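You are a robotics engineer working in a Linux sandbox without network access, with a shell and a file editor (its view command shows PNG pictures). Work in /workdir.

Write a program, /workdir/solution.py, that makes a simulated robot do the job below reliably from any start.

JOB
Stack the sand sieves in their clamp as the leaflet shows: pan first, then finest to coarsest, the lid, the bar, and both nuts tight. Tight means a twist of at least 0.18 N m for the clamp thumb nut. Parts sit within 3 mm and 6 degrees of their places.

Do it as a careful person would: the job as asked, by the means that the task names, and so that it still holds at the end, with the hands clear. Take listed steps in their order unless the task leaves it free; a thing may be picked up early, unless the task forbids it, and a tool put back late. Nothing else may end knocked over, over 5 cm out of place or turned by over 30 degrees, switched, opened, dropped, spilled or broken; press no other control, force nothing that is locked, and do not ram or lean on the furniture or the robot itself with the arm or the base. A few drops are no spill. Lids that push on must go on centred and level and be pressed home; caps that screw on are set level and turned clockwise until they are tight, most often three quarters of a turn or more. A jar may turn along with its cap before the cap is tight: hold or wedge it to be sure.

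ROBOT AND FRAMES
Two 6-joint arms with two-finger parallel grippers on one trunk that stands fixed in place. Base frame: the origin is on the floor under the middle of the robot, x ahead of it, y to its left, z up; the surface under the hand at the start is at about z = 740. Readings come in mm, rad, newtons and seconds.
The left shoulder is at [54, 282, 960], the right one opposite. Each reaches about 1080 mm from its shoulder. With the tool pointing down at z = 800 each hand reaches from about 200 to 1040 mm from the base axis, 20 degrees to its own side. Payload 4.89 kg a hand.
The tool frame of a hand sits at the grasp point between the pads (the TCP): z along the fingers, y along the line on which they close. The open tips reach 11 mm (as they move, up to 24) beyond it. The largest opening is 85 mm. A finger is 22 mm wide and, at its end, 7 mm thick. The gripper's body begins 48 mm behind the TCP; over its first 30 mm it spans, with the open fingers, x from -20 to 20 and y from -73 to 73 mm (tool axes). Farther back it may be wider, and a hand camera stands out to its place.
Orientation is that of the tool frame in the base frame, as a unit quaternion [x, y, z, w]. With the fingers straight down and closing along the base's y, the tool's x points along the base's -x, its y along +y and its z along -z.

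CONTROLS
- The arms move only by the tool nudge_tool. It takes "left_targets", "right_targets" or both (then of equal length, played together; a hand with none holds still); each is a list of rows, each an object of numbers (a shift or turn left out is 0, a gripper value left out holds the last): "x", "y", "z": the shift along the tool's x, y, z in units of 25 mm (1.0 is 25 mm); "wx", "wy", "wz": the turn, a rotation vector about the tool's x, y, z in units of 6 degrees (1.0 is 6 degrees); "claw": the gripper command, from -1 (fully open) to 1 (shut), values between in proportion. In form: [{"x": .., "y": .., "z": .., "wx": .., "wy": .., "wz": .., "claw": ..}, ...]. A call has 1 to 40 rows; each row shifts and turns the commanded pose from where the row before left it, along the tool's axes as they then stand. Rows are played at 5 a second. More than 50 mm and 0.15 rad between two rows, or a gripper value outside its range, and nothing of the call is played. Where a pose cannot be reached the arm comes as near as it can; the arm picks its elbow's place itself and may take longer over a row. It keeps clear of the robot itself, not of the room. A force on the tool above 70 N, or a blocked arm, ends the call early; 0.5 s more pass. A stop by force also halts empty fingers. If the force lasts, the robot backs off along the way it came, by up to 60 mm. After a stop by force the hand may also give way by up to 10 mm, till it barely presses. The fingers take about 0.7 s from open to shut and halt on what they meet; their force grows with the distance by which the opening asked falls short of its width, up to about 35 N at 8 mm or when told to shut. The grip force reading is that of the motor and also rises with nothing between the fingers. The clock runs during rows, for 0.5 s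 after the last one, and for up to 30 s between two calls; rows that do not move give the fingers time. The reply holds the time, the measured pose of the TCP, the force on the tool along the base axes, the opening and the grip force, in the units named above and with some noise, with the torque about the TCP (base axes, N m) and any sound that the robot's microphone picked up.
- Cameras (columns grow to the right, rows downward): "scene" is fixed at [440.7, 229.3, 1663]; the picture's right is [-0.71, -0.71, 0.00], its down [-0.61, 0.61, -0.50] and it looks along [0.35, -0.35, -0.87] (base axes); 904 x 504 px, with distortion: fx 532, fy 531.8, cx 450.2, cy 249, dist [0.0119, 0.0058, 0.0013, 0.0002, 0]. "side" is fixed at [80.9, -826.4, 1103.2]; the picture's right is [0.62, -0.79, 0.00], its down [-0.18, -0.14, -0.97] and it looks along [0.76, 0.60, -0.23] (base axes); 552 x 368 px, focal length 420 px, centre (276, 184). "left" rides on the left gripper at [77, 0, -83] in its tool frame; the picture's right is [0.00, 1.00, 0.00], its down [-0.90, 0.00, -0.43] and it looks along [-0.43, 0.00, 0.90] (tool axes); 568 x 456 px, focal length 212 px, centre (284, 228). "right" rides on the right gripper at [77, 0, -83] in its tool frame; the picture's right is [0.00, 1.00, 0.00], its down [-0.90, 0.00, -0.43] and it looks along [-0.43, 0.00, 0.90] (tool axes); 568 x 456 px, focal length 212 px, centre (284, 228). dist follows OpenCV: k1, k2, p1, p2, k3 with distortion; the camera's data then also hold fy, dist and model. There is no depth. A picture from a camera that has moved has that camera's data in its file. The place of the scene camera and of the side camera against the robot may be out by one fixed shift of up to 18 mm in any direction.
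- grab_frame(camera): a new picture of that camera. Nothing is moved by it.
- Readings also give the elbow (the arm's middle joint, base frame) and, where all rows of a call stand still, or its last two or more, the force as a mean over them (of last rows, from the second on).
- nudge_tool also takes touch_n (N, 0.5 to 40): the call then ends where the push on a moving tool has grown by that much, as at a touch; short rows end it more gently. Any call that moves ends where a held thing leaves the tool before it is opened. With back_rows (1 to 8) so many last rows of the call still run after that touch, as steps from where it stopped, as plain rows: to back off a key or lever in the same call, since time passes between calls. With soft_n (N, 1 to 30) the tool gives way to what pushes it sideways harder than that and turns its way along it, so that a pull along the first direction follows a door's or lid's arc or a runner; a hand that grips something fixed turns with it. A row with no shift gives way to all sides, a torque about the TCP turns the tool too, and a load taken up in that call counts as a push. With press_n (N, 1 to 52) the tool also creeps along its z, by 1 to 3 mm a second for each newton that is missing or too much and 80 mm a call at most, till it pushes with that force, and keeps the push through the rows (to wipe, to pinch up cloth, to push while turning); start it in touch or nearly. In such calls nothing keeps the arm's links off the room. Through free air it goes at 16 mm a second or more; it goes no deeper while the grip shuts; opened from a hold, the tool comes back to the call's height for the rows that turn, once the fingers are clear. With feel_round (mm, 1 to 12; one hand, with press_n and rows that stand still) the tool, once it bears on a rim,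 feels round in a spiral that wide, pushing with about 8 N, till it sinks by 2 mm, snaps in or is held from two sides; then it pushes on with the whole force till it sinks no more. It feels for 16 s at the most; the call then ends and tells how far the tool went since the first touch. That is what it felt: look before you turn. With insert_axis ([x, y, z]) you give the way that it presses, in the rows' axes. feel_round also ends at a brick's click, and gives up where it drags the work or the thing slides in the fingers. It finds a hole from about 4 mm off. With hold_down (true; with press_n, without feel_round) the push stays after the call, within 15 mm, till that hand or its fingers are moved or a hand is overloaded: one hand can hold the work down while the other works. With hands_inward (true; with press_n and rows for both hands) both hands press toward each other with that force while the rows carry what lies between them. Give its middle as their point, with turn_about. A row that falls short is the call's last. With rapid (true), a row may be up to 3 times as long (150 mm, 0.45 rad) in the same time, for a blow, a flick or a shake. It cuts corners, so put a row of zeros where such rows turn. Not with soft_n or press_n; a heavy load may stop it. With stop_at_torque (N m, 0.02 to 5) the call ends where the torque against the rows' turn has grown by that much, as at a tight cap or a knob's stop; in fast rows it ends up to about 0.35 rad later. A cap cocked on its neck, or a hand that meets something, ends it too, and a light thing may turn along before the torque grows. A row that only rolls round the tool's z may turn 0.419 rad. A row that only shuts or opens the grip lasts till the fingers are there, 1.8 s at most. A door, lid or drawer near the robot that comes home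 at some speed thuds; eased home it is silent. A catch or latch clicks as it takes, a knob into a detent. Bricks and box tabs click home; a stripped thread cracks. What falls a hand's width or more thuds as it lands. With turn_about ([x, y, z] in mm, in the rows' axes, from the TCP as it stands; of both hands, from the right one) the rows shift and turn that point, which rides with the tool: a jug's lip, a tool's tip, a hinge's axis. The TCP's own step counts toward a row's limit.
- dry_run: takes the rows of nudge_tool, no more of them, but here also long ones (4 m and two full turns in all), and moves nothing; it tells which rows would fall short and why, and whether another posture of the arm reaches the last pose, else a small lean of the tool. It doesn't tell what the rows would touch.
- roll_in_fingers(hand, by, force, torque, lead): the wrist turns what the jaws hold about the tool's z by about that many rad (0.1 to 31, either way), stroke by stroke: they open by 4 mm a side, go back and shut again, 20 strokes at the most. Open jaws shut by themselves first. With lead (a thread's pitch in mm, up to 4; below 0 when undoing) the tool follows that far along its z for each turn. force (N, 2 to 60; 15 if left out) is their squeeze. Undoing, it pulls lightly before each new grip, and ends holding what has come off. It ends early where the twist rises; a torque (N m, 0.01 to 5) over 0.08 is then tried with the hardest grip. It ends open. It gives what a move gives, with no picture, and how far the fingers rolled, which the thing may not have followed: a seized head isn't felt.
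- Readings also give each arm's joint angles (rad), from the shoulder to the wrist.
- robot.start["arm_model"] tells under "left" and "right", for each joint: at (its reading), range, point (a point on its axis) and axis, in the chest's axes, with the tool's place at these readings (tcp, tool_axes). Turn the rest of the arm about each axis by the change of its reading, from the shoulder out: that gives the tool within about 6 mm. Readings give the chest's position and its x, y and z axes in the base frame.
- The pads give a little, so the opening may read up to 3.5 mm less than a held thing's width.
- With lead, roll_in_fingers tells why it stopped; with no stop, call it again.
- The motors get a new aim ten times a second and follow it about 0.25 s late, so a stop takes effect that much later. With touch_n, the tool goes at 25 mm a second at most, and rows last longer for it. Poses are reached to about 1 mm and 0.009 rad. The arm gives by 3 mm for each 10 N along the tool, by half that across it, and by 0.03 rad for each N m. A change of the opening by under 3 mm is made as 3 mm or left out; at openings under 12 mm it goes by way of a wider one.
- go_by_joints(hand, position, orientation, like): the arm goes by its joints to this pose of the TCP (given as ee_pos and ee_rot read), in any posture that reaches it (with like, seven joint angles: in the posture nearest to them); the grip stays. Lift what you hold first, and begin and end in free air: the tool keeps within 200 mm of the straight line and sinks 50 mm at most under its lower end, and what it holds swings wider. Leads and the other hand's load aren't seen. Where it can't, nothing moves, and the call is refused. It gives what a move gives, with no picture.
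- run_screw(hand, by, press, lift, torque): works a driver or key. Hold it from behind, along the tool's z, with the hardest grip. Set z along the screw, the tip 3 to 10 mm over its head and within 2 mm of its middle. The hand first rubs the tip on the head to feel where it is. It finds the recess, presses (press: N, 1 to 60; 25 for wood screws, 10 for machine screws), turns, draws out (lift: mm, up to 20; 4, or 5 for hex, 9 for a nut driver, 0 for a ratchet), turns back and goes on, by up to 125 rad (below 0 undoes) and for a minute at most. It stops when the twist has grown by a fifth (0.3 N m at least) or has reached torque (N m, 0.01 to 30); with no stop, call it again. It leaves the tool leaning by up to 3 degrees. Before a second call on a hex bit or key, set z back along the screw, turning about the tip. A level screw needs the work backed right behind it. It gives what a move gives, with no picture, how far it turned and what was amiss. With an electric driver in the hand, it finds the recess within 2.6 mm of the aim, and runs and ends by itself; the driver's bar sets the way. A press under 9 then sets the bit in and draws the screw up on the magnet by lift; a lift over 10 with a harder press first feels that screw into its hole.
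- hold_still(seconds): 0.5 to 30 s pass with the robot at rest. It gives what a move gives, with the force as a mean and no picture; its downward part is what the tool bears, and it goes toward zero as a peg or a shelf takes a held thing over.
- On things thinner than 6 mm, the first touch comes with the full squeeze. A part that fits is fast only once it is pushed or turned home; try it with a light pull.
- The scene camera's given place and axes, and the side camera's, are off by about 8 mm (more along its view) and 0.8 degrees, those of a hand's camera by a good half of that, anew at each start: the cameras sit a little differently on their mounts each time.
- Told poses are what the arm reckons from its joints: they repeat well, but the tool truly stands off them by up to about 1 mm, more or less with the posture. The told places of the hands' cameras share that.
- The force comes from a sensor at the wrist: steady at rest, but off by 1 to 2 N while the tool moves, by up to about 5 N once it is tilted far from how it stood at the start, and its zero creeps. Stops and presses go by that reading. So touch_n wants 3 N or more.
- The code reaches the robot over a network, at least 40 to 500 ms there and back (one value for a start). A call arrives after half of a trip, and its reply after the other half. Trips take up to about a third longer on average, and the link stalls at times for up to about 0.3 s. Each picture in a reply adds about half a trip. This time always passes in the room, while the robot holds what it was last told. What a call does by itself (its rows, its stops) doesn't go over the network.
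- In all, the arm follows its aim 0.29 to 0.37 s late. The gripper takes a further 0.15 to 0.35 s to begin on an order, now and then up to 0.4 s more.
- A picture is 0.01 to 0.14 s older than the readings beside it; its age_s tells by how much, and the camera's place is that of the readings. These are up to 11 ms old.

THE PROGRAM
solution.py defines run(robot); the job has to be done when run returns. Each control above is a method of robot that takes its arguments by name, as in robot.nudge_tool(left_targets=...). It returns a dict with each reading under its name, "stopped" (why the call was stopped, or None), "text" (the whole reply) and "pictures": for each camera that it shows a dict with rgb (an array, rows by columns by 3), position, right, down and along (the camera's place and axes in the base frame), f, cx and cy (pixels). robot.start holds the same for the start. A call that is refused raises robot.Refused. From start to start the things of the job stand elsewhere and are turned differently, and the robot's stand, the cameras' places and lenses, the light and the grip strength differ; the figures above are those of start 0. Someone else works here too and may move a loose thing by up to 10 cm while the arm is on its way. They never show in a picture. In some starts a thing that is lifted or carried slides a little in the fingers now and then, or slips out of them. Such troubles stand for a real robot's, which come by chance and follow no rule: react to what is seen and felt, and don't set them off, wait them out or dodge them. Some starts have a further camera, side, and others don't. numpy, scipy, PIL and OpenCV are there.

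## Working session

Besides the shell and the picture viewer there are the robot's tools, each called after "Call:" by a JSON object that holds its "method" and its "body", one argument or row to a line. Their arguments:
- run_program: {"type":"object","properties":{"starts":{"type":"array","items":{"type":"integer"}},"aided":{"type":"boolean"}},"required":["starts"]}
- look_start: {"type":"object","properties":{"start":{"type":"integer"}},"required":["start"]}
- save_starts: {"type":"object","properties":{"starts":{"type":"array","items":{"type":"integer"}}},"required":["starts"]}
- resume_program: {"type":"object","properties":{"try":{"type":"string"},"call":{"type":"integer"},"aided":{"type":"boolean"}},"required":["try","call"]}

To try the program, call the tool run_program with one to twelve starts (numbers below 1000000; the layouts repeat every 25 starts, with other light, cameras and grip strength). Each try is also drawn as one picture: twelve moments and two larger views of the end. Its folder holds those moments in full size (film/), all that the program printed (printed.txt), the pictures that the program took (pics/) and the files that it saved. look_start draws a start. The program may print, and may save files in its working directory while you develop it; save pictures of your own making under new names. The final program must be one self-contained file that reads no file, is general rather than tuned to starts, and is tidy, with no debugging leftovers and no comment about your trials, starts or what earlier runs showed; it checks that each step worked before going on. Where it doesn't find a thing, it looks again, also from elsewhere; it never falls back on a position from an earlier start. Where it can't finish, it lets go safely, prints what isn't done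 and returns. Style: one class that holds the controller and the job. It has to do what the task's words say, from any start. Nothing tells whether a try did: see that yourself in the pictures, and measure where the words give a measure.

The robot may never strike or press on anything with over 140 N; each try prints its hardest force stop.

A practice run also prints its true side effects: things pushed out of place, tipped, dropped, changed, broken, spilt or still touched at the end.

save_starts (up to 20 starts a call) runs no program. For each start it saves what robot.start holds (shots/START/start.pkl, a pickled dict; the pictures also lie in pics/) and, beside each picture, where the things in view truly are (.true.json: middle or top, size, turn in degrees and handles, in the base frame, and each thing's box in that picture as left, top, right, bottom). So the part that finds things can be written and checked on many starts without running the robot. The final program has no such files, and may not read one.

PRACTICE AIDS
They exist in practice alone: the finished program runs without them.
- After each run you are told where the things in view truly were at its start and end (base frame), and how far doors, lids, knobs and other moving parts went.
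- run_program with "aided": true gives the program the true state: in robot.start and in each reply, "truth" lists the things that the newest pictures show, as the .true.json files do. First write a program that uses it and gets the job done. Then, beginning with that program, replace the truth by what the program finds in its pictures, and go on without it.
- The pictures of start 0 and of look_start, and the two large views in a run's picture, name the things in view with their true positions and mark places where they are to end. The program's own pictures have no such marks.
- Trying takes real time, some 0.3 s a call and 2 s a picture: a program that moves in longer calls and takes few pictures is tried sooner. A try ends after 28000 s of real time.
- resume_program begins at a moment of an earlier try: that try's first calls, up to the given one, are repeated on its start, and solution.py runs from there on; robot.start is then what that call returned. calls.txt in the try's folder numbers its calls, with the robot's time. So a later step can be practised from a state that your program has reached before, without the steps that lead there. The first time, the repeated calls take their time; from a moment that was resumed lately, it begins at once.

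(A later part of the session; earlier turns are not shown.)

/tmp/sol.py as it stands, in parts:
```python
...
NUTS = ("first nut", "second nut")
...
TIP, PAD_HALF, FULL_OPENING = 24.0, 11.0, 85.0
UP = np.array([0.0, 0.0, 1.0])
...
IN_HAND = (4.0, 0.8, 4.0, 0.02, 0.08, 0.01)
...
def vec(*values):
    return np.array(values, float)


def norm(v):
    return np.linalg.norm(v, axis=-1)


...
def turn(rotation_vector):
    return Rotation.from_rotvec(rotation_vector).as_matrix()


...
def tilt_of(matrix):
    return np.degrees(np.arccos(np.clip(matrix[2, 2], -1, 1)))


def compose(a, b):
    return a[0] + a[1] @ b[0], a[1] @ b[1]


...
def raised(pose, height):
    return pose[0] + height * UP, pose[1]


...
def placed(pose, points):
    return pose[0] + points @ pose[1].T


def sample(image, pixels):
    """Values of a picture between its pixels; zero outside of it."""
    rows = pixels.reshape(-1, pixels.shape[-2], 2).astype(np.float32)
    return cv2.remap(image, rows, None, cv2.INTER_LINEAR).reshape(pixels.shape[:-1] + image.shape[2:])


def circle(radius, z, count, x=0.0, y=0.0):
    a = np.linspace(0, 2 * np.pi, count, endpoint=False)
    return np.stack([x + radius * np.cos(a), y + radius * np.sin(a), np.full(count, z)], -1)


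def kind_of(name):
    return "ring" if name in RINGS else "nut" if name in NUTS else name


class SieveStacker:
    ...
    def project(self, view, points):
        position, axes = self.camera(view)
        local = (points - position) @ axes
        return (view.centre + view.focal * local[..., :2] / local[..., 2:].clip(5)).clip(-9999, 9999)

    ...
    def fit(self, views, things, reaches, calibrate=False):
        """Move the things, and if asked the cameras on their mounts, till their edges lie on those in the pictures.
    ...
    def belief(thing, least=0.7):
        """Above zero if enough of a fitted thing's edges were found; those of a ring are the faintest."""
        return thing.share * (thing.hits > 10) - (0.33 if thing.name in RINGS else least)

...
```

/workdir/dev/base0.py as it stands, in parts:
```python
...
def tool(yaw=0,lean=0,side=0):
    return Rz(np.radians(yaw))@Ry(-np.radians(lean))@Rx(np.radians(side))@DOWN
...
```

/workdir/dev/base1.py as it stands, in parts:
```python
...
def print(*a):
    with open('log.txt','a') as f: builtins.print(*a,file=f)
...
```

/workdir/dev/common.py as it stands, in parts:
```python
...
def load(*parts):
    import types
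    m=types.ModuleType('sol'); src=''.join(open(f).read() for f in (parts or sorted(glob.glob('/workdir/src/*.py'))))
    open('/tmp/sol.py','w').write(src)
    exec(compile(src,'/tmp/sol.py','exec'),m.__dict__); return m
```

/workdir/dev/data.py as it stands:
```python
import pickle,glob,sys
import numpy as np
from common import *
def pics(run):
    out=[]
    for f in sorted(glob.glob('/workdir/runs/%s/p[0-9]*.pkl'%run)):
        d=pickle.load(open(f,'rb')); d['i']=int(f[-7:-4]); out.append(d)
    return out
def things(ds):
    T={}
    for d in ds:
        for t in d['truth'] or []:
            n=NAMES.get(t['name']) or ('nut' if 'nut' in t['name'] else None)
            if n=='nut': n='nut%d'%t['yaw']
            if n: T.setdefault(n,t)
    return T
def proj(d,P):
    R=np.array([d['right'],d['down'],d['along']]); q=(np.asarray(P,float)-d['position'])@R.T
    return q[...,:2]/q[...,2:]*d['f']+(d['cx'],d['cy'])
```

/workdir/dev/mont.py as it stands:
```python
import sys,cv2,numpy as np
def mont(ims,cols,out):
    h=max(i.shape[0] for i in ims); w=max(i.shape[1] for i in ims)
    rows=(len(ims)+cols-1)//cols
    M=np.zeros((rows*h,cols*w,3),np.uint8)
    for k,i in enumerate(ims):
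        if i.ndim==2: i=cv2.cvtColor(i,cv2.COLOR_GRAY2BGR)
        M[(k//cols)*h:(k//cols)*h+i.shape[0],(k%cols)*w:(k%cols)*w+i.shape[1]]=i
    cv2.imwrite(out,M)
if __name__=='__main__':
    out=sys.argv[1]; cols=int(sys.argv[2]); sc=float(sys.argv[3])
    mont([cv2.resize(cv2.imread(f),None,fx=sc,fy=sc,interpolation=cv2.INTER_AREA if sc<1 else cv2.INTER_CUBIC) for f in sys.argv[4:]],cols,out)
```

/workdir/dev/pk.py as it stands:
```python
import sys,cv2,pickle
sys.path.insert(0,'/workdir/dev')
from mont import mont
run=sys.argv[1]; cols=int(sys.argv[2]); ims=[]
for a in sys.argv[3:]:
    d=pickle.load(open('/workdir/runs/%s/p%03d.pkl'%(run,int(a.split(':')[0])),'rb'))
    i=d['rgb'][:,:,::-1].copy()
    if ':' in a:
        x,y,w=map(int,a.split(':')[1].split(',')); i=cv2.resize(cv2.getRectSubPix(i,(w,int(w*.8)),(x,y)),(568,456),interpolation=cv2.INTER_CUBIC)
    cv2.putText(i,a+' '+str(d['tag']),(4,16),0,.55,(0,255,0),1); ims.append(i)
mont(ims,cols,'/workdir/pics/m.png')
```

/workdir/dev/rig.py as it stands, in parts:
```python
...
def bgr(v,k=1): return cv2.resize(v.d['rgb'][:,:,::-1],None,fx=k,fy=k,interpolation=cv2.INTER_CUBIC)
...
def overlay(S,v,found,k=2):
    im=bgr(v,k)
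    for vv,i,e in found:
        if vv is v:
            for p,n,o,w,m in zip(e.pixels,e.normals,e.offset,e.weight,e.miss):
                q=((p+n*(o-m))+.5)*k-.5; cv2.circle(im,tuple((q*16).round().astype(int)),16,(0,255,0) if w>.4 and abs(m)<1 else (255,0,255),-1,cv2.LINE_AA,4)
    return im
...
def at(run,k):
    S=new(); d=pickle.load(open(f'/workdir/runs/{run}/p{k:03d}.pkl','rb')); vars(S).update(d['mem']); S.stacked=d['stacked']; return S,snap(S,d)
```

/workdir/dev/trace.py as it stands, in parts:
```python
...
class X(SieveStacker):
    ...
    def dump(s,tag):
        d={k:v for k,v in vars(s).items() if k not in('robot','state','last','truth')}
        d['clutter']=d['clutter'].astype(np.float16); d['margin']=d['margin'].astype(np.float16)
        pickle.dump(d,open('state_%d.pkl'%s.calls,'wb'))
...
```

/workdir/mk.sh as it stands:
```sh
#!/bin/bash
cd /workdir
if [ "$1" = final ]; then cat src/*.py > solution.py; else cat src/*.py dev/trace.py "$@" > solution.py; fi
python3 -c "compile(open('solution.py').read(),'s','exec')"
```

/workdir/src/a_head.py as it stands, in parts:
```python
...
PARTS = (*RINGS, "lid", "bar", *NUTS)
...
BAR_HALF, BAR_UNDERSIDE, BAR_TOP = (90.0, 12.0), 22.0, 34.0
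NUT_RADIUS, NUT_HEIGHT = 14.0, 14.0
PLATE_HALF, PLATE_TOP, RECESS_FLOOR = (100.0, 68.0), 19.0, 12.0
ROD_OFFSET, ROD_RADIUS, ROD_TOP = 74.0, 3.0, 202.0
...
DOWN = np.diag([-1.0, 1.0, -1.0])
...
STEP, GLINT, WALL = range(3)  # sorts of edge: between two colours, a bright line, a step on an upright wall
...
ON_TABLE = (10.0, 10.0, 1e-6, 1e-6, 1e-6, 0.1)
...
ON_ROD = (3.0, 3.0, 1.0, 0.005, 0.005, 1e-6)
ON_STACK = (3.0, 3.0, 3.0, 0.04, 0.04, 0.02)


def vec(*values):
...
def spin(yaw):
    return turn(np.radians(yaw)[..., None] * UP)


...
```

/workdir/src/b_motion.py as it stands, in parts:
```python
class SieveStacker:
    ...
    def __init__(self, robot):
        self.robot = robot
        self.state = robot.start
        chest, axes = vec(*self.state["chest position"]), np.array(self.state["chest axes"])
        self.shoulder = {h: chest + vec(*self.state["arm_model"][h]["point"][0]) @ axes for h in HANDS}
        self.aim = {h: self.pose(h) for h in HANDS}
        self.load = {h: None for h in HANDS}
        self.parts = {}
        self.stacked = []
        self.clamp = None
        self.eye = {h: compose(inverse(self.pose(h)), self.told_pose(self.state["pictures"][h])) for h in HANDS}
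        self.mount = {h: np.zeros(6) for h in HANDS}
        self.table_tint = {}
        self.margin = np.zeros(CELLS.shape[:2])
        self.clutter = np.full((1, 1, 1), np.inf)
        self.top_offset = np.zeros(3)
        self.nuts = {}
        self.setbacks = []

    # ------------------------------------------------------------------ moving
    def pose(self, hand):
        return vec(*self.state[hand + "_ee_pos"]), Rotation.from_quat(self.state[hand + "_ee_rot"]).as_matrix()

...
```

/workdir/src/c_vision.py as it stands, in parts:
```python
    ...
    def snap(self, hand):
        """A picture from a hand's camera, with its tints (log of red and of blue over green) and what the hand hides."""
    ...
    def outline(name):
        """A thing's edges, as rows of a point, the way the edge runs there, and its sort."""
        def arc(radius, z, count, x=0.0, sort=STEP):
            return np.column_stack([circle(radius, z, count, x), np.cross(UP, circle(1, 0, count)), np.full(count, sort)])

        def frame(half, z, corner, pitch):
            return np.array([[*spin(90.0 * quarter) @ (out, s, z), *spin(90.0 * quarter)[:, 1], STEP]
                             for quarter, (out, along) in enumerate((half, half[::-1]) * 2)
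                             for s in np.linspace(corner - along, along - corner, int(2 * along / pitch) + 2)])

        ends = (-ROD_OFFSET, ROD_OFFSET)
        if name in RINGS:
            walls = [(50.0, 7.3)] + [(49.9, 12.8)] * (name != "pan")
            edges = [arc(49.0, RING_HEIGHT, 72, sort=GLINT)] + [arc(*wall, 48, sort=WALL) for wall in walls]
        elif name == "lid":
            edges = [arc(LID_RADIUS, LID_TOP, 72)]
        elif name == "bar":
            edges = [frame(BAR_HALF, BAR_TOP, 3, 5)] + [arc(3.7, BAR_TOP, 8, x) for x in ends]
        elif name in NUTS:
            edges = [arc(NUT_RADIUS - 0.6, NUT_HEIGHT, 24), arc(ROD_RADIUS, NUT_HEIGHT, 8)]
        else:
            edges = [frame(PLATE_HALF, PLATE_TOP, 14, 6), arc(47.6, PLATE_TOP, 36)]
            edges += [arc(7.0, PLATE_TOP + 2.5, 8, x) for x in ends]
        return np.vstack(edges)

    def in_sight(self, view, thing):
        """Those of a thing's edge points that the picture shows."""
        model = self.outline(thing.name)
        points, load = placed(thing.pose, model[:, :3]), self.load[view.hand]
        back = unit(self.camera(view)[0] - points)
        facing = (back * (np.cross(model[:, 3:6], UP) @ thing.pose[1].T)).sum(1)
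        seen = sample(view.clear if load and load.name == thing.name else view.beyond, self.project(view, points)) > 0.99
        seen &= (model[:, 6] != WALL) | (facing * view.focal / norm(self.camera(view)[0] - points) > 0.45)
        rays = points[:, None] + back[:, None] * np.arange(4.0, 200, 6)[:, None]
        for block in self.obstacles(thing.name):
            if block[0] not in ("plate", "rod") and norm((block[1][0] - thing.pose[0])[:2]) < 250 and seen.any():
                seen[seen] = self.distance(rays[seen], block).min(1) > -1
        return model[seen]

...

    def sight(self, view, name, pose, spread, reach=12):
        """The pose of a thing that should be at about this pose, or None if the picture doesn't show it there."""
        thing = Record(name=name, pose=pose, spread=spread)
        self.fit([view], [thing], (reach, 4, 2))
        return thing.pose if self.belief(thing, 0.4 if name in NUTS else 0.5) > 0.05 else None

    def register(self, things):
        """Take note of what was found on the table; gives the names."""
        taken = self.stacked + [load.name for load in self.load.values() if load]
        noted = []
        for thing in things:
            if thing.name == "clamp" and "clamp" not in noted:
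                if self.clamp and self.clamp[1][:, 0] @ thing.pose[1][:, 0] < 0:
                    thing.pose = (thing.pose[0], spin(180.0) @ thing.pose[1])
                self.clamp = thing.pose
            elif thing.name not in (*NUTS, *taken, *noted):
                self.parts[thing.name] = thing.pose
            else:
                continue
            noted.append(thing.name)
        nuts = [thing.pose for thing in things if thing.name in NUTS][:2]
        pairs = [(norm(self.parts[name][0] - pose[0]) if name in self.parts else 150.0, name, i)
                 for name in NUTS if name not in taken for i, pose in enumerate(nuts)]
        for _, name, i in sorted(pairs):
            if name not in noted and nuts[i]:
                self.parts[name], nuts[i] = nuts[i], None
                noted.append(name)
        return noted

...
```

```bash
cd /workdir/dev && cat > inh.py <<'E'
from rig import *
import os,glob,time
NAMES={'catch pan':'pan','blue sieve':'blue','green sieve':'green','yellow sieve':'yellow','red sieve':'red','sieve lid':'lid','clamp bar':'bar','sieve clamp':'clamp'}
S,v=at('028_start119',61); load=S.load[v.hand]; ims=[]
for slide in (0,4,8):
    th=Record(name='bar',pose=raised(compose(v.tool,load.seat),-slide),spread=IN_HAND); t0=time.time()
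    f=S.fit([v],[th],(14,4,2)); print(slide,th.pose[0],tilt_of(th.pose[1]),th.share,th.hits,time.time()-t0)
    ims.append(overlay(S,v,f,3)[280:1150,650:1050])
    th=Record(name='bar',pose=raised(compose(v.tool,load.seat),-slide),spread=IN_HAND); t0=time.time()
    f=S.fit([v],[th],(6,4,2)); print(slide,th.pose[0],tilt_of(th.pose[1]),th.share,th.hits,time.time()-t0)
cv2.imwrite('../pics/m.png',np.hstack(ims))
print([t for t in v.d['truth'] if 'bar' in t['name']])
E
python3 inh.py
```

```text
0 [ 740.92 -261.3   811.61] 2.2556743582712566 0.5933699684955501 49.24970738513066 0.015537500381469727
0 [ 740.05 -256.16  809.15] 0.7524550434346176 0.6057037738833634 51.48482078008589 0.006219148635864258
4 [ 741.06 -262.77  811.41] 1.9491111439809483 0.591151401919858 48.47441495742836 0.006400346755981445
4 [ 740.2  -257.43  809.05] 0.9321449523960282 0.5965700073705273 49.51531061175377 0.006013154983520508
8 [ 740.51 -259.93  809.46] 0.6154721730379741 0.6219688139471189 51.623411557610865 0.0065119266510009766
8 [ 740.48 -259.6   809.37] 0.6361625709300623 0.5946489933612519 49.3558664489839 0.0051462650299072266
[{'name': 'clamp bar', 'centre': [742.0, -272.0, 827.0], 'size': [180.0, 24.0, 34.0], 'yaw': 97.0, 'tilt': 0, 'foot_top_z': [809.0, 844.0]}]
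```

View /workdir/pics/m.png

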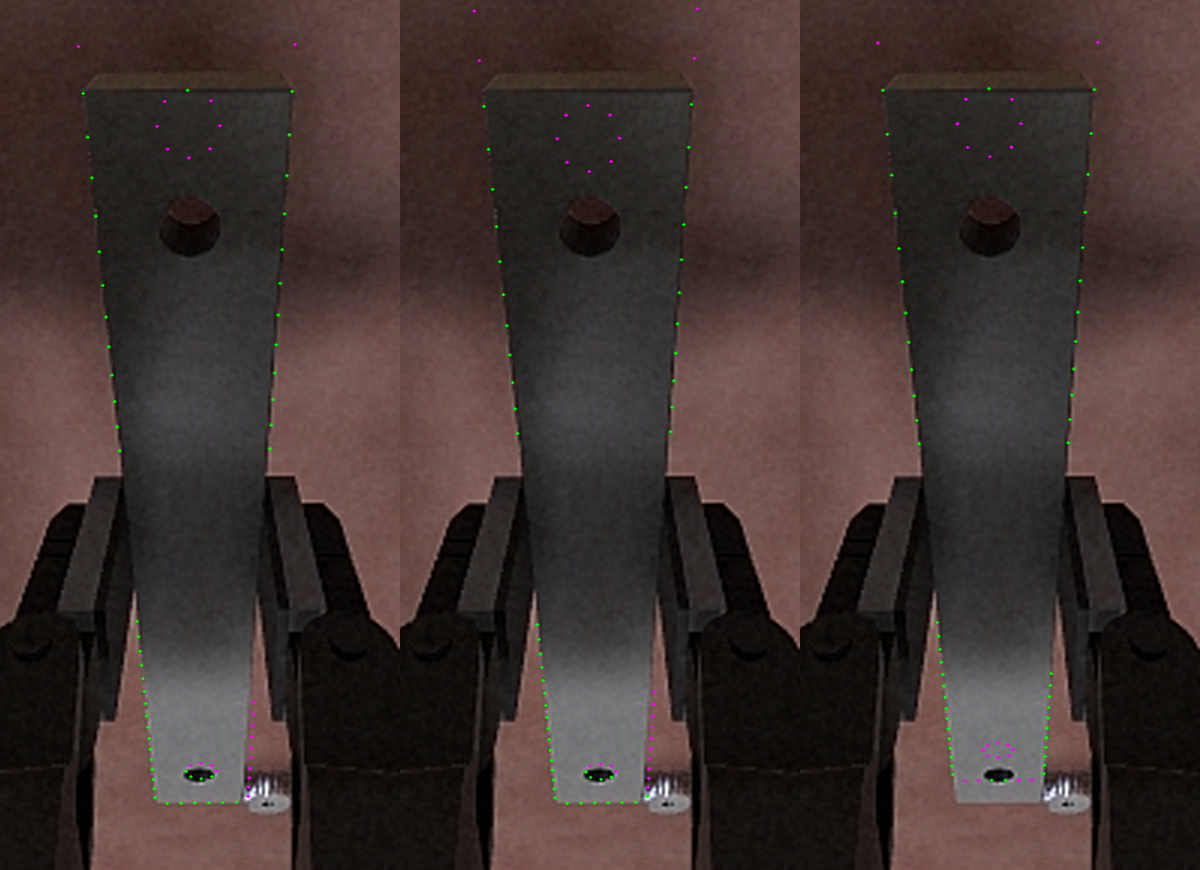

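```bash
cd /workdir/dev && cat > inh.py <<'E'
from rig import *
import os,glob,time,collections
from multiprocessing import Pool
NAMES={'catch pan':'pan','blue sieve':'blue','green sieve':'green','yellow sieve':'yellow','red sieve':'red','sieve lid':'lid','clamp bar':'bar','sieve clamp':'clamp'}
def truth(d,name,near):
    tr=[t for t in d['truth'] or [] if NAMES.get(t['name'])==name or (name in NUTS and 'nut' in t['name'])]
    return tr and min(tr,key=lambda t:norm(vec(*t['centre'])-near))
def one(run):
    out=[]
    for f in sorted(glob.glob(f'../runs/{run}/p*.pkl')):
        k=int(f[-7:-4])
        if not pickle.load(open(f,'rb'))['tag'].startswith('check_load'): continue
        S,v=at(run,k); load=S.load[v.hand]; t=truth(v.d,load.name,compose(v.tool,load.seat)[0])
        if not t: continue
        pinch=vec(0,0,TIP-10); res=[]
        for x,z,sw in [(x,z,0) for x in (0,-8,8,-16,16) for z in (0,-8,8,16)]+[(0,0,s) for s in (12,-12,25,-25)]:
            R=turn(vec(0,np.radians(sw),0)); th=Record(name=load.name,pose=compose(v.tool,compose((pinch-R@pinch+(x,0,z),R),load.seat)),spread=IN_HAND)
            S.fit([v],[th],(12,4,2)); e=norm(placed(th.pose,vec(0,0,t['size'][2]/2))-t['centre'])
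            res.append((th.share,th.hits,e))
        out.append((run,k,load.name,np.array(res)))
    return out
if __name__=='__main__':
    runs=[r for r in sorted(os.listdir('../runs')) if r[:3] in('025','026','028')]
    R=sum(Pool(4).map(one,runs),[]); pickle.dump(R,open('/tmp/inh.pkl','wb'))
    for kind in ('ring','lid','bar','nut'):
        rs=[r for r in R if kind_of(r[2])==kind]
        print(kind,len(rs),'first',np.percentile([r[3][0,2] for r in rs],[50,90,99,100]),'share',np.percentile([r[3][0,0] for r in rs],[0,2,10,50]))
        for bonus in (0,.05,.1):
            e=[]
            for r in rs:
                a=r[3]; sc=a[:,0]*(a[:,1]>10); sc[0]+=bonus; e.append(a[np.argmax(sc),2])
            print('   ',bonus,np.percentile(e,[50,90,99,100]))
    for r in R:
        a=r[3]; sc=a[:,0]*(a[:,1]>10); sc[0]+=.05; i=np.argmax(sc)
        if max(a[0,2],a[i,2])>2.8: print(r[:3],a[0],i,a[i])
E
nproc; time python3 inh.py
```

```text
2
ring 511 first [1.12 1.99 2.9  7.04] share [0.32 0.55 0.65 0.82]
    0 [1.19 2.08 2.91 3.41]
    0.05 [1.14 2.   2.91 3.38]
    0.1 [1.12 1.99 2.77 3.3 ]
lid 98 first [1.45 2.33 2.59 2.7 ] share [0.66 0.69 0.73 0.87]
    0 [ 1.56  2.42  9.98 10.13]
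    0.05 [1.53 2.39 9.58 9.77]
    0.1 [1.46 2.39 9.58 9.77]
bar 108 first [ 1.23  3.63 12.85 14.89] share [0.59 0.64 0.73 0.86]
    0 [1.22 2.3  3.3  8.15]
    0.05 [1.15 2.02 3.52 8.15]
    0.1 [1.18 2.22 3.56 8.15]
nut 201 first [1.28 2.71 4.09 4.43] share [0.43 0.6  0.73 0.84]
    0 [ 4.57  9.43 11.27 15.39]
    0.05 [ 1.6   5.48 10.28 15.39]
    0.1 [ 1.32  3.08  9.67 10.52]
('025_start100', 69, 'first nut') [ 0.77 18.51  0.48] 4 [ 0.9  21.61  4.51]
('025_start101', 73, 'second nut') [ 0.83 19.83  1.61] 6 [ 0.9  24.35 10.28]
('025_start102', 24, 'blue') [ 0.56 42.35  2.98] 0 [ 0.56 42.35  2.98]
('025_start102', 26, 'blue') [ 0.6  45.26  2.91] 0 [ 0.6  45.26  2.91]
('025_start102', 31, 'blue') [ 0.55 41.51  2.93] 0 [ 0.55 41.51  2.93]
('025_start102', 32, 'blue') [ 0.6  45.55  2.99] 0 [ 0.6  45.55  2.99]
('025_start102', 76, 'first nut') [ 0.91 22.87  2.83] 0 [ 0.91 22.87  2.83]
('025_start102', 81, 'second nut') [ 0.79 18.98  1.99] 4 [ 0.85 22.1   6.04]
('025_start102', 82, 'second nut') [ 0.81 19.47  1.41] 8 [ 0.88 21.11  4.46]
('025_start104', 63, 'first nut') [ 0.87 20.81  2.92] 0 [ 0.87 20.81  2.92]
('025_start104', 65, 'first nut') [ 0.77 17.62  1.98] 2 [ 0.86 21.58  6.5 ]
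('026_start103', 15, 'pan') [ 0.32 15.37  7.04] 6 [ 0.71 33.22  2.03]
('026_start103', 73, 'second nut') [ 0.77 18.42  0.92] 8 [ 0.83 18.99  5.15]
('026_start103', 75, 'second nut') [ 0.74 17.77  0.65] 8 [ 0.82 18.86  3.8 ]
('026_start105', 76, 'second nut') [ 0.71 17.    1.65] 1 [ 0.78 17.94  3.64]
('026_start106', 46, 'green') [ 0.72 39.58  2.61] 2 [ 0.79 43.5   2.91]
('026_start106', 52, 'yellow') [ 0.8  43.06  3.3 ] 0 [ 0.8  43.06  3.3 ]
('026_start106', 79, 'first nut') [ 0.76 18.24  2.86] 21 [ 0.84 21.07  6.03]
('026_start106', 82, 'first nut') [ 0.88 21.2   2.93] 0 [ 0.88 21.2   2.93]
('026_start106', 96, 'second nut') [ 0.72 17.99  2.78] 4 [ 0.82 20.53  5.35]
('026_start106', 98, 'second nut') [ 0.83 20.77  2.87] 0 [ 0.83 20.77  2.87]
('026_start108', 63, 'first nut') [ 0.82 19.67  0.87] 9 [ 0.88 20.28  8.56]
('026_start108', 64, 'first nut') [ 0.72 17.2   1.09] 9 [ 0.87 19.16  9.67]
('026_start108', 66, 'first nut') [ 0.8  20.01  0.8 ] 8 [ 0.87 19.13  5.8 ]
('026_start108', 72, 'second nut') [ 0.71 17.03  1.66] 8 [ 0.79 18.06  4.73]
('026_start108', 73, 'second nut') [ 0.76 18.17  1.76] 8 [ 0.87 20.06  4.47]
('026_start109', 64, 'first nut') [ 0.79 19.83  0.75] 8 [ 0.87 20.89  5.07]
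('026_start109', 66, 'first nut') [ 0.8  19.89  1.51] 4 [ 0.89 22.31  4.36]
('026_start109', 71, 'second nut') [ 0.75 17.99  0.66] 4 [ 0.82 19.57  4.07]
('026_start109', 73, 'second nut') [ 0.74 17.73  1.1 ] 6 [ 0.79 19.79  9.22]
('026_start110', 59, 'bar') [ 0.69 55.01  5.26] 2 [ 0.83 68.25  8.15]
('026_start110', 60, 'bar') [ 0.63 50.72  6.03] 8 [ 0.92 76.06  2.45]
('026_start110', 84, 'second nut') [ 0.8  20.02  1.36] 6 [ 0.88 21.94  9.18]
('026_start111', 29, 'green') [ 0.63 34.27  2.31] 6 [ 0.69 36.72  3.38]
('026_start111', 63, 'first nut') [ 0.81 20.21  1.52] 8 [ 0.87 20.77  4.62]
('026_start111', 66, 'first nut') [ 0.82 20.61  1.02] 1 [ 0.88 21.18  4.59]
('026_start111', 71, 'second nut') [ 0.69 17.36  1.61] 2 [ 0.79 19.85  6.49]
('026_start111', 72, 'second nut') [ 0.73 18.34  1.33] 6 [ 0.86 22.43  9.28]
('026_start111', 73, 'second nut') [ 0.72 18.04  1.05] 2 [ 0.78 19.38  6.07]
('026_start111', 74, 'second nut') [ 0.68 17.09  1.85] 1 [ 0.84 19.24  5.72]
('026_start112', 78, 'first nut') [ 0.79 18.92  1.17] 20 [ 0.91 20.95  4.59]
('026_start113', 72, 'first nut') [ 0.7  16.18  0.38] 20 [ 0.81 17.76  3.67]
('026_start113', 73, 'first nut') [ 0.75 17.19  2.59] 20 [ 0.85 18.72  3.95]
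('026_start113', 80, 'second nut') [ 0.86 19.72  3.43] 0 [ 0.86 19.72  3.43]
('026_start113', 81, 'second nut') [ 0.86 19.89  3.28] 0 [ 0.86 19.89  3.28]
('026_start114', 66, 'first nut') [ 0.89 20.57  3.08] 0 [ 0.89 20.57  3.08]
('026_start115', 68, 'first nut') [ 0.85 20.49  2.81] 0 [ 0.85 20.49  2.81]
('026_start115', 70, 'first nut') [ 0.85 20.48  2.71] 9 [ 0.9  20.78  7.81]
('026_start115', 75, 'second nut') [ 0.7  16.75  0.99] 9 [ 0.77 17.72 10.23]
('026_start116', 33, 'green') [ 0.74 45.7   2.23] 6 [ 0.79 48.33  2.92]
('026_start116', 67, 'first nut') [ 0.84 20.23  3.7 ] 0 [ 0.84 20.23  3.7 ]
('026_start116', 68, 'first nut') [ 0.77 18.59  3.51] 0 [ 0.77 18.59  3.51]
('026_start116', 69, 'first nut') [ 0.79 19.02  4.43] 9 [ 0.85 19.48  6.24]
('026_start116', 70, 'first nut') [ 0.89 21.32  4.17] 0 [ 0.89 21.32  4.17]
('028_start117', 52, 'lid') [ 0.71 42.    1.1 ] 10 [ 0.93 21.49  9.77]
('028_start117', 73, 'second nut') [ 0.84 20.04  1.03] 6 [ 0.89 23.08  9.92]
('028_start117', 74, 'second nut') [ 0.85 20.33  1.28] 7 [ 0.91 24.62 15.39]
('028_start118', 81, 'bar') [ 0.72 61.43  3.78] 11 [ 0.87 74.71  0.29]
('028_start118', 88, 'first nut') [ 0.88 21.02  0.18] 8 [ 0.93 20.47  4.24]
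('028_start118', 96, 'second nut') [ 0.73 18.28  1.89] 8 [ 0.8  19.17  4.7 ]
('028_start119', 61, 'bar') [ 0.59 48.88 11.12] 12 [ 0.9  74.67  0.22]
('028_start119', 62, 'bar') [ 0.68 57.09 12.75] 14 [ 0.87 72.47  1.23]
('028_start119', 63, 'bar') [ 0.68 57.99 14.89] 12 [ 0.91 75.91  1.44]
('028_start119', 64, 'bar') [ 0.65 55.21 11.72] 4 [ 0.87 72.78  2.98]
('028_start119', 65, 'bar') [ 0.67 56.59 12.86] 12 [ 0.9  75.83  1.39]
('028_start119', 66, 'bar') [ 0.63 47.05 10.99] 13 [ 0.92 63.2   1.67]
('028_start119', 67, 'bar') [ 0.73 52.52  3.88] 4 [ 0.88 61.64  1.69]
('028_start119', 68, 'bar') [ 0.75 48.79  4.33] 2 [ 0.85 53.63  1.06]
('028_start119', 72, 'first nut') [ 0.72 17.36  1.04] 8 [ 0.82 19.66  5.24]
('028_start119', 73, 'first nut') [ 0.76 18.14  0.31] 1 [ 0.82 18.76  5.22]
('028_start119', 81, 'second nut') [ 0.87 20.8   0.27] 1 [ 0.93 21.41  5.48]
('028_start132', 83, 'second nut') [ 0.6  14.95  0.73] 2 [ 0.76 19.87  5.43]
('028_start132', 84, 'second nut') [ 0.73 17.44  0.72] 4 [ 0.82 20.56  4.32]
('028_start132', 86, 'second nut') [ 0.83 19.9   0.68] 20 [ 0.89 21.3   3.68]
('028_start142', 56, 'lid') [ 0.77 45.18  0.85] 10 [ 0.87 20.1   9.57]
('028_start142', 62, 'bar') [ 0.84 71.84  3.17] 5 [ 0.91 79.27  0.8 ]
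('028_start142', 64, 'bar') [ 0.76 65.55  3.56] 2 [ 0.83 73.12  0.85]
('028_start142', 65, 'bar') [ 0.85 73.54  3.56] 0 [ 0.85 73.54  3.56]
('028_start142', 71, 'first nut') [ 0.81 20.21  0.53] 1 [ 0.92 21.05  5.12]
('028_start142', 72, 'first nut') [ 0.85 21.36  0.67] 8 [ 0.93 21.44  5.21]
('028_start142', 95, 'second nut') [ 0.43 10.64  3.74] 21 [ 0.77 19.94  2.96]
('028_start142', 96, 'second nut') [ 0.5  11.48  4.09] 10 [ 0.76 19.86 10.52]
('028_start142', 97, 'second nut') [ 0.56 12.94  3.13] 10 [ 0.81 21.77 10.02]
('028_start142', 98, 'second nut') [ 0.64 14.79  2.79] 2 [ 0.75 19.4   4.68]
('028_start144', 63, 'first nut') [ 0.72 17.19  0.37] 20 [ 0.77 17.74  3.28]
real	1m14.884s
user	2m18.982s
sys	0m2.284s
```

```bash
cd /workdir/dev && python3 - <<'E'
s=open('inh.py').read()
s=s.replace("res.append((th.share,th.hits,e))","res.append((S.belief(th,.4 if load.name in NUTS else .5)>.05,th.hits,e,norm(th.pose[0]-compose(v.tool,load.seat)[0])))")
s=s[:s.index("    for kind in")]+"""
    def pick(a,pen): return np.argmax(a[:,1]-pen*a[:,3]+1000*a[:,0])
    for kind in ('ring','lid','bar','nut'):
        rs=[r for r in R if kind_of(r[2])==kind and not(r[0][-3:]=='142' and r[1]>90)]
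        for pen in (.6,.9,1.2,1.5): print(kind,pen,np.percentile([r[3][pick(r[3],pen),2] for r in rs],[50,90,99,100]))
    for r in R:
        a=r[3]; i=pick(a,1.2)
        if a[i,2]>3.2: print(r[:3],a[0],i,a[i])
"""
open('inh.py','w').write(s)
E
python3 inh.py; python3 pk.py 026_start110 3 58 59 60
```

```text
ring 0.6 [1.16 2.02 2.91 3.24]
ring 0.9 [1.16 2.   2.89 3.24]
ring 1.2 [1.16 1.99 2.89 3.24]
ring 1.5 [1.14 2.   2.89 3.24]
lid 0.6 [1.5  2.34 2.61 2.71]
lid 0.9 [1.5  2.34 2.61 2.71]
lid 1.2 [1.5  2.34 2.61 2.71]
lid 1.5 [1.5  2.34 2.61 2.71]
bar 0.6 [1.19 2.14 5.16 8.15]
bar 0.9 [1.19 2.12 3.3  5.3 ]
bar 1.2 [ 1.19  2.19  5.23 16.42]
bar 1.5 [ 1.19  2.19 12.39 16.42]
nut 0.6 [1.34 3.58 5.54 6.04]
nut 0.9 [1.3  2.78 4.47 5.5 ]
nut 1.2 [1.26 2.58 3.95 4.43]
nut 1.5 [1.26 2.58 3.95 4.43]
('025_start101', 59, 'bar') [ 1.   60.35  0.74  0.17] 2 [ 1.   63.4   3.32  2.65]
('026_start106', 52, 'yellow') [ 1.   43.06  3.3   1.13] 10 [ 1.   45.53  3.24  1.14]
('026_start110', 61, 'bar') [ 1.   57.4   2.44  4.62] 2 [ 1.   60.58  5.3   2.08]
('026_start113', 73, 'first nut') [ 1.   17.19  2.59  3.84] 20 [ 1.   18.72  3.95  4.67]
('026_start113', 80, 'second nut') [ 1.   19.72  3.43  0.57] 0 [ 1.   19.72  3.43  0.57]
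('026_start113', 81, 'second nut') [ 1.   19.89  3.28  0.46] 0 [ 1.   19.89  3.28  0.46]
('026_start116', 67, 'first nut') [ 1.   20.23  3.7   0.17] 0 [ 1.   20.23  3.7   0.17]
('026_start116', 68, 'first nut') [ 1.   18.59  3.51  0.48] 0 [ 1.   18.59  3.51  0.48]
('026_start116', 69, 'first nut') [ 1.   19.02  4.43  0.33] 0 [ 1.   19.02  4.43  0.33]
('026_start116', 70, 'first nut') [ 1.   21.32  4.17  0.96] 0 [ 1.   21.32  4.17  0.96]
('028_start119', 66, 'bar') [ 1.   47.05 10.99  5.28] 1 [ 1.   50.95 16.42  4.91]
('028_start119', 68, 'bar') [ 1.   48.79  4.33  0.33] 0 [ 1.   48.79  4.33  0.33]
('028_start142', 96, 'second nut') [ 1.   11.48  4.09  0.57] 20 [ 1.   15.48  5.17  3.04]
```

```bash
cd /workdir/dev && cat > up.py <<'E'
from rig import *
ims=[]
for k in (77,93,94,95,100,124):
    S,v=at('028_start142',k); t=max([t for t in v.d['truth'] if 'nut' in t['name']],key=lambda t:t['centre'][1]); o=vec(*t['centre'])-7*UP
    c=S.project(v,o[None]+10*UP)[0]; K=7; W=70
    im=cv2.resize(cv2.getRectSubPix(bgr(v),(W,W),tuple(c)),None,fx=K,fy=K,interpolation=cv2.INTER_CUBIC)
    for r,z,col in ((13.4,10,(0,255,0)),(7,14,(0,0,255)),(3,14,(255,255,0))) if k>77 else ((13.4,14,(0,255,0)),(13.4,4,(0,0,255)),(3,14,(255,255,0))):
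        for p in S.project(v,o+circle(r,z,24)): cv2.circle(im,tuple(((p-c+W/2)*K).astype(int).tolist()),1,col,-1)
    ims.append(im)
cv2.imwrite('../pics/m.png',np.vstack([np.hstack(ims[:3]),np.hstack(ims[3:])]))
E
python3 up.py
```

```text
Traceback (most recent call last):
  File "/workdir/dev/up.py", line 4, in <module>
    S,v=at('028_start142',k); t=max([t for t in v.d['truth'] if 'nut' in t['name']],key=lambda t:t['centre'][1]); o=vec(*t['centre'])-7*UP
                                ~~~^^^^^^^^^^^^^^^^^^^^^^^^^^^^^^^^^^^^^^^^^^^^^^^^^^^^^^^^^^^^^^^^^^^^^^^^^^^^^
ValueError: max() iterable argument is empty
```

View /workdir/pics/m.png

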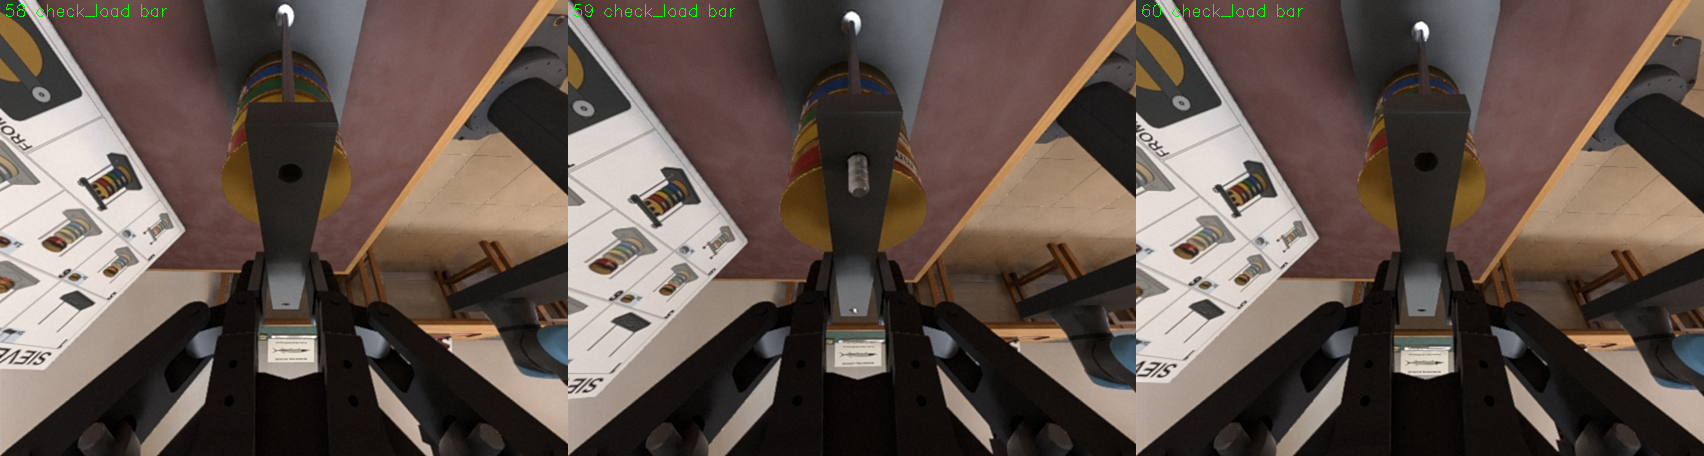

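```bash
cd /workdir/dev && python3 - <<'E'
s=open('up.py').read()
s=s.replace("t=max([t for t in v.d['truth'] if 'nut' in t['name']],key=lambda t:t['centre'][1]);","t=max([t for t in v.d['truth'] if 'nut' in t['name']] or [t],key=lambda t:t['centre'][1]);").replace("100,124","99,100")
open('up.py','w').write(s)
E
python3 up.py
```

```text
(no output)
```

View /workdir/pics/m.png

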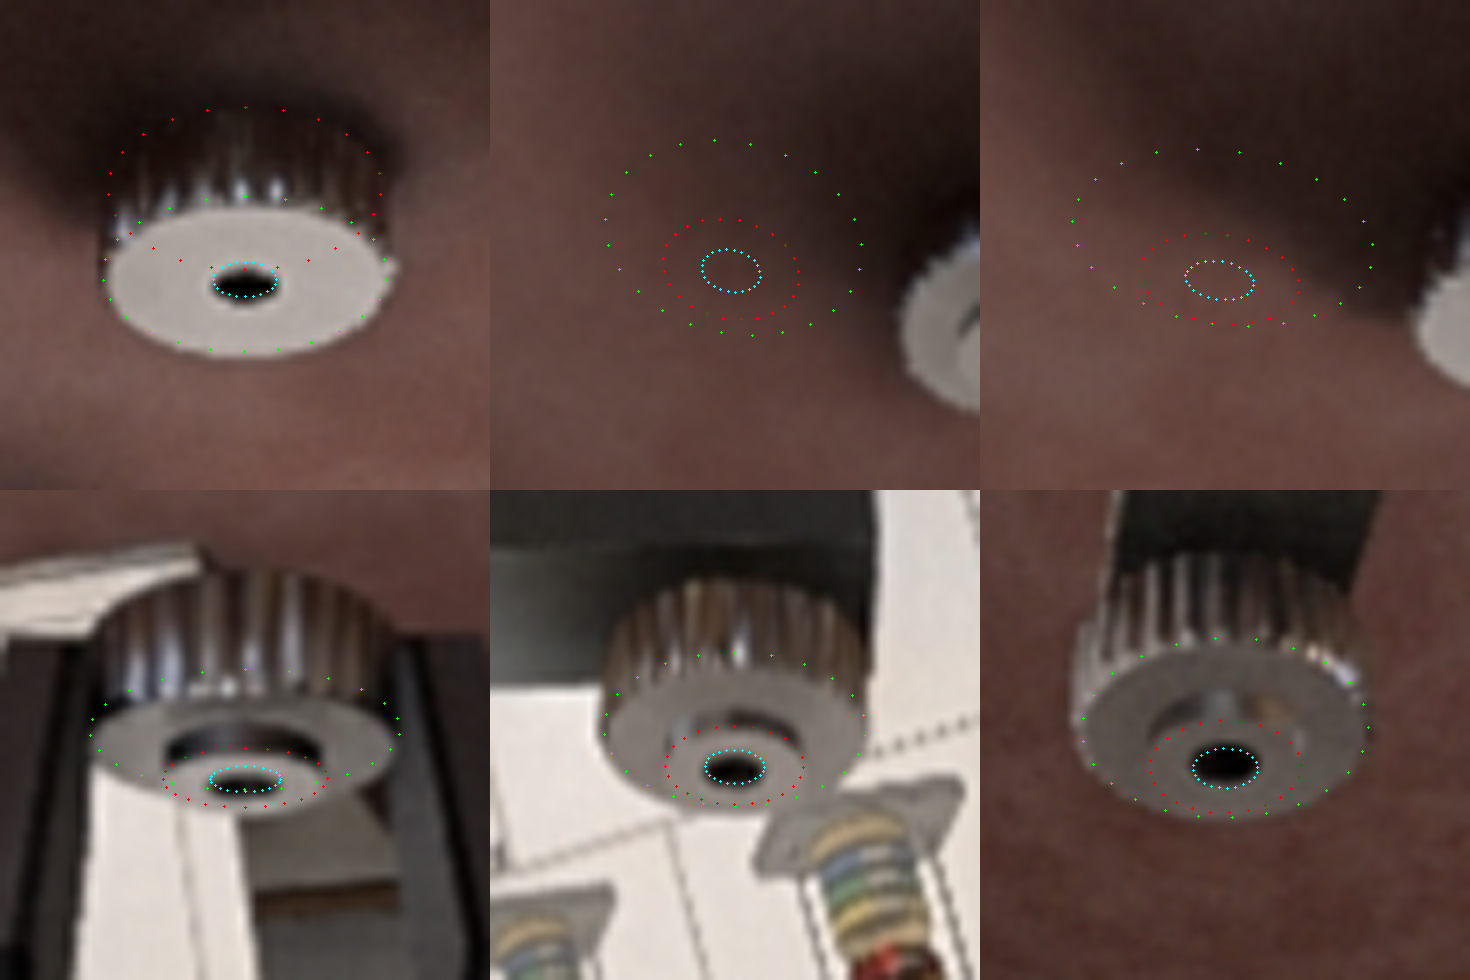

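```bash
cd /workdir && python3 - <<'E'
p='src/a_head.py'; s=open(p).read()
s=s.replace("NUT_RADIUS, NUT_HEIGHT = 14.0, 14.0\n","NUT_RADIUS, NUT_HEIGHT, COLLAR_RADIUS, COLLAR_HEIGHT = 14.0, 14.0, 7.0, 3.0\n")
s=s.replace("ON_STACK = (3.0, 3.0, 3.0, 0.04, 0.04, 0.02)\n","ON_STACK = (3.0, 3.0, 3.0, 0.04, 0.04, 0.02)\nASKEW = (20.0, 20.0, 10.0, 0.2, 0.2, 0.2)\n")
s=s.replace("        self.nuts = {}\n","        self.nuts = {}\n        self.collar_up = {}\n")
open(p,'w').write(s)
p='src/c_vision.py'; s=open(p).read()
s=s.replace("""        def frame(half, z, corner, pitch):
            return np.array([[*spin(90.0 * quarter) @ (out, s, z), *spin(90.0 * quarter)[:, 1], STEP]""","""        def frame(half, z, corner, pitch, sort=STEP):
            return np.array([[*spin(90.0 * quarter) @ (out, s, z), *spin(90.0 * quarter)[:, 1], sort]""")
s=s.replace("""            edges = [frame(BAR_HALF, BAR_TOP, 3, 5)] + [arc(3.7, BAR_TOP, 8, x) for x in ends]
""","""            edges = [frame(BAR_HALF, BAR_TOP, 3, 5), frame(BAR_HALF, BAR_UNDERSIDE, 3, 8, WALL)]
            edges += [arc(3.7, BAR_TOP, 8, x) for x in ends]
""")
s=s.replace("""        else:
            edges = [frame(PLATE_HALF""","""        elif name == "upturned nut":
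            head = NUT_HEIGHT - COLLAR_HEIGHT
            edges = [arc(NUT_RADIUS - 0.6, head, 24), arc(ROD_RADIUS, NUT_HEIGHT, 8), arc(COLLAR_RADIUS, head, 16, sort=WALL)]
        else:
            edges = [frame(PLATE_HALF""")
s=s.replace("""        model = self.outline(thing.name)
        points, load""","""        model = self.outline("upturned nut" if self.collar_up.get(thing.name) else thing.name)
        points, load""")
i=s.index("    def sight(self"); j=s.index("    def register(self")
s=s[:i]+'''    def fits(self, views, name, guesses, spread, reaches=(12, 4, 2)):
        """Fit a thing from each of these poses; gives the fits that the pictures bear out."""
        things = [Record(name=name, pose=guess, spread=spread) for guess in guesses]
        for thing in things:
            self.fit(views, [thing], reaches)
        return [thing for thing in things if self.belief(thing, 0.4 if name in NUTS else 0.5) > 0.05]

    def sight(self, view, name, pose, spread, reach=12):
        """The pose of a thing that should be at about this pose, or None if the picture doesn't show it there."""
        found = self.fits([view], name, [pose], spread, (reach, 4, 2))
        return found[0].pose if found else None

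'''+s[j:]
open(p,'w').write(s)
E
./mk.sh; cd dev; cat > up2.py <<'E'
from rig import *
import os,glob
rows=[]
for run in [r for r in sorted(os.listdir('../runs')) if r[:3] in('025','026','028')]:
    for f in sorted(glob.glob(f'../runs/{run}/p*.pkl'))[50:]:
        k=int(f[-7:-4]); d=pickle.load(open(f,'rb'))
        if not(d['tag'].startswith('take') and 'bar' in d['stacked']): continue
        S,v=at(run,k); name=PARTS[len(d['stacked'])]; r=[]
        for up in (False,True):
            S.collar_up[name]=up; th=Record(name=name,pose=S.parts[name],spread=ON_TABLE); S.fit([v],[th],(12,4,2)); r.append(th.share)
        rows.append((r[1]-r[0],run,k,*np.round(r,2).tolist(),round(tilt_of(v.tool[1]@DOWN))))
rows.sort(); print(len(rows),np.percentile([r[0] for r in rows],[5,50,90]))
for r in rows[-10:]: print(r[1:])
E
python3 up2.py
cat > fall.py <<'E'
from inh import *
for run,ks,name in (('029_start150',(15,16,17),'pan'),('029_start151',(15,16,17),'pan'),('029_start152',(19,20,21),'pan'),('029_start153',(56,57,58),'yellow'),('029_start153',(40,41),'green'),('029_start154',(15,16),'pan'),('029_start155',(15,16),'pan'),('029_start155',(27,28,29),'blue')):
    S,v=at(run,ks[0]); vs=[snap(S,pickle.load(open(f'../runs/{run}/p{k:03d}.pkl','rb'))) for k in ks]
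    o,R=S.parts[name]; t=truth(v.d,name,o); t0=time.time()
    g=[(o+(x,y,10),R) for x in range(-90,91,20) for y in range(-90,91,20)]
    th=S.fits(vs,name,g,ASKEW,(10,6,4,2)); th.sort(key=lambda t:-t.hits)
    e=[norm(placed(x.pose,vec(0,0,17))-t['centre']) for x in th]
    print(run,name,t['tilt'],'%.1fs'%(time.time()-t0),'good',[(round(x.share,2),int(x.hits),round(tilt_of(x.pose[1])),round(q,1)) for x,q in zip(th,e) if q<4][:2],sum(q<4 for q in e),'bad',[(round(x.share,2),int(x.hits),round(q)) for x,q in zip(th,e) if q>=4][:3])
E
python3 fall.py | sed 's/np.float64//g; s/(\([0-9.]*\))/\1/g'
```

```text
Traceback (most recent call last):
  File "/workdir/dev/up2.py", line 10, in <module>
    S.collar_up[name]=up; th=Record(name=name,pose=S.parts[name],spread=ON_TABLE); S.fit([v],[th],(12,4,2)); r.append(th.share)
    ^^^^^^^^^^^
AttributeError: 'SieveStacker' object has no attribute 'collar_up'
Traceback (most recent call last):
  File "/workdir/dev/fall.py", line 6, in <module>
    th=S.fits(vs,name,g,ASKEW,(10,6,4,2)); th.sort(key=lambda t:-t.hits)
  File "/tmp/sol.py", line 727, in fits
    self.fit(views, [thing], reaches)
    ~~~~~~~~^^^^^^^^^^^^^^^^^^^^^^^^^
  File "/tmp/sol.py", line 624, in fit
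    found = [(view, i, self.match(view, thing, reach)) for view in views for i, thing in enumerate(things)]
                       ~~~~~~~~~~^^^^^^^^^^^^^^^^^^^^
  File "/tmp/sol.py", line 584, in match
    model = self.in_sight(view, thing)
  File "/tmp/sol.py", line 567, in in_sight
    model = self.outline("upturned nut" if self.collar_up.get(thing.name) else thing.name)
                                           ^^^^^^^^^^^^^^
AttributeError: 'SieveStacker' object has no attribute 'collar_up'
```

```bash
cd /workdir && grep -n "collar_up\|self.nuts = {}\|^ASKEW\|COLLAR" src/*.py; grep -n "def fits" src/*.py; ls dev/up2.py dev/fall.py
```

```text
src/a_head.py:22:NUT_RADIUS, NUT_HEIGHT, COLLAR_RADIUS, COLLAR_HEIGHT = 14.0, 14.0, 7.0, 3.0
src/a_head.py:69:ASKEW = (20.0, 20.0, 10.0, 0.2, 0.2, 0.2)
src/b_motion.py:20:        self.nuts = {}
src/c_vision.py:72:            head = NUT_HEIGHT - COLLAR_HEIGHT
src/c_vision.py:73:            edges = [arc(NUT_RADIUS - 0.6, head, 24), arc(ROD_RADIUS, NUT_HEIGHT, 8), arc(COLLAR_RADIUS, head, 16, sort=WALL)]
src/c_vision.py:81:        model = self.outline("upturned nut" if self.collar_up.get(thing.name) else thing.name)
src/c_vision.py:237:    def fits(self, views, name, guesses, spread, reaches=(12, 4, 2)):
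dev/fall.py
dev/up2.py
```

```bash
cd /workdir && sed -i 's/^        self.nuts = {}$/        self.nuts = {}\n        self.collar_up = {}/' src/b_motion.py && ./mk.sh && cd dev && python3 up2.py && python3 fall.py | sed 's/np.float64//g; s/(\([0-9.]*\))/\1/g'
```

```text
104 [-0.43 -0.28 -0.1 ]
('028_start107', 75, 0.94, 0.85, 0)
('026_start103', 70, 0.97, 0.88, 0)
('026_start105', 66, 0.96, 0.9, 0)
('028_start117', 61, 0.94, 0.91, 0)
('026_start106', 93, 0.97, 0.94, 0)
('026_start109', 61, 0.9, 0.9, 0)
('025_start102', 79, 0.94, 0.94, 0)
('025_start100', 74, 0.04, 0.04, 30)
('028_start142', 93, 0.76, 0.83, 30)
('028_start142', 94, 0.82, 0.91, 30)
029_start150 pan 0 3.5s good [(0.52, 112, 1, 1.1), (0.52, 112, 1, 1.1)] 5 bad []
029_start151 pan 0 2.8s good [(0.48, 103, 1, 1.0), (0.47, 102, 1, 1.0)] 6 bad []
029_start152 pan 0 2.9s good [] 0 bad []
029_start153 yellow 21 2.4s good [] 0 bad [(0.57, 117, 14), (0.55, 112, 14), (0.49, 106, 11)]
029_start153 green 0 1.6s good [(0.9, 129, 2, 0.5), (0.89, 129, 2, 0.6)] 6 bad [(0.62, 89, 11), (0.57, 83, 12), (0.49, 71, 12)]
029_start154 pan 15 1.9s good [(0.68, 98, 12, 1.2), (0.67, 97, 13, 1.2)] 12 bad []
029_start155 pan 7 1.9s good [(0.7, 101, 7, 2.0), (0.7, 101, 6, 1.3)] 7 bad []
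029_start155 blue 14 3.0s good [(0.75, 161, 15, 1.6), (0.75, 161, 15, 1.6)] 5 bad [(0.6, 130, 7), (0.51, 111, 14), (0.42, 91, 10)]
```

```bash
cd /workdir/dev && cat > up2.py <<'E'
from rig import *
import os,glob
rows=[]
for run in [r for r in sorted(os.listdir('../runs')) if r[:3] in('025','026','028')]:
    for f in sorted(glob.glob(f'../runs/{run}/p*.pkl'))[50:]:
        k=int(f[-7:-4]); d=pickle.load(open(f,'rb'))
        if not(d['tag'].startswith('take') and 'bar' in d['stacked']): continue
        S,v=at(run,k); name=PARTS[len(d['stacked'])]; pose=S.sight(v,name,S.parts[name],ON_TABLE)
        if pose is None: continue
        sh=sample(v.image,S.project(v,placed(pose,np.vstack([circle(r,14,24) for r in (6,7.5,9)])))).mean(-1)
        rows.append((round(float(np.ptp(np.percentile(sh,(3,97)))/np.median(sh)),2),run,k,round(tilt_of(v.tool[1]@DOWN)),round(v.tool[0][2]-740),round(float(np.median(sh)))))
rows.sort(); print(len(rows),np.percentile([r[0] for r in rows],[5,50,90]))
for r in rows[-10:]: print(r)
E
python3 up2.py; python3 pk.py 029_start152 3 19 20 21; cp ../pics/m.png /tmp/a.png; python3 pk.py 029_start153 3 56 57 58; python3 -c "
import cv2,numpy as np
cv2.imwrite('../pics/m.png',np.vstack([cv2.imread('/tmp/a.png')[60:340],cv2.imread('../pics/m.png')[60:340]]))"
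```

```text
103 [0.04 0.11 0.29]
(0.31, '026_start108', 61, 0, 96, 162)
(0.34, '028_start132', 81, 0, 97, 115)
(0.36, '026_start113', 70, 0, 96, 144)
(0.36, '028_start107', 75, 0, 98, 122)
(0.37, '026_start112', 76, 0, 98, 160)
(0.39, '028_start144', 61, 0, 97, 130)
(0.4, '025_start101', 61, 0, 97, 92)
(0.4, '028_start119', 70, 0, 96, 128)
(0.65, '028_start142', 93, 30, 99, 109)
(1.04, '028_start142', 94, 30, 59, 116)
```

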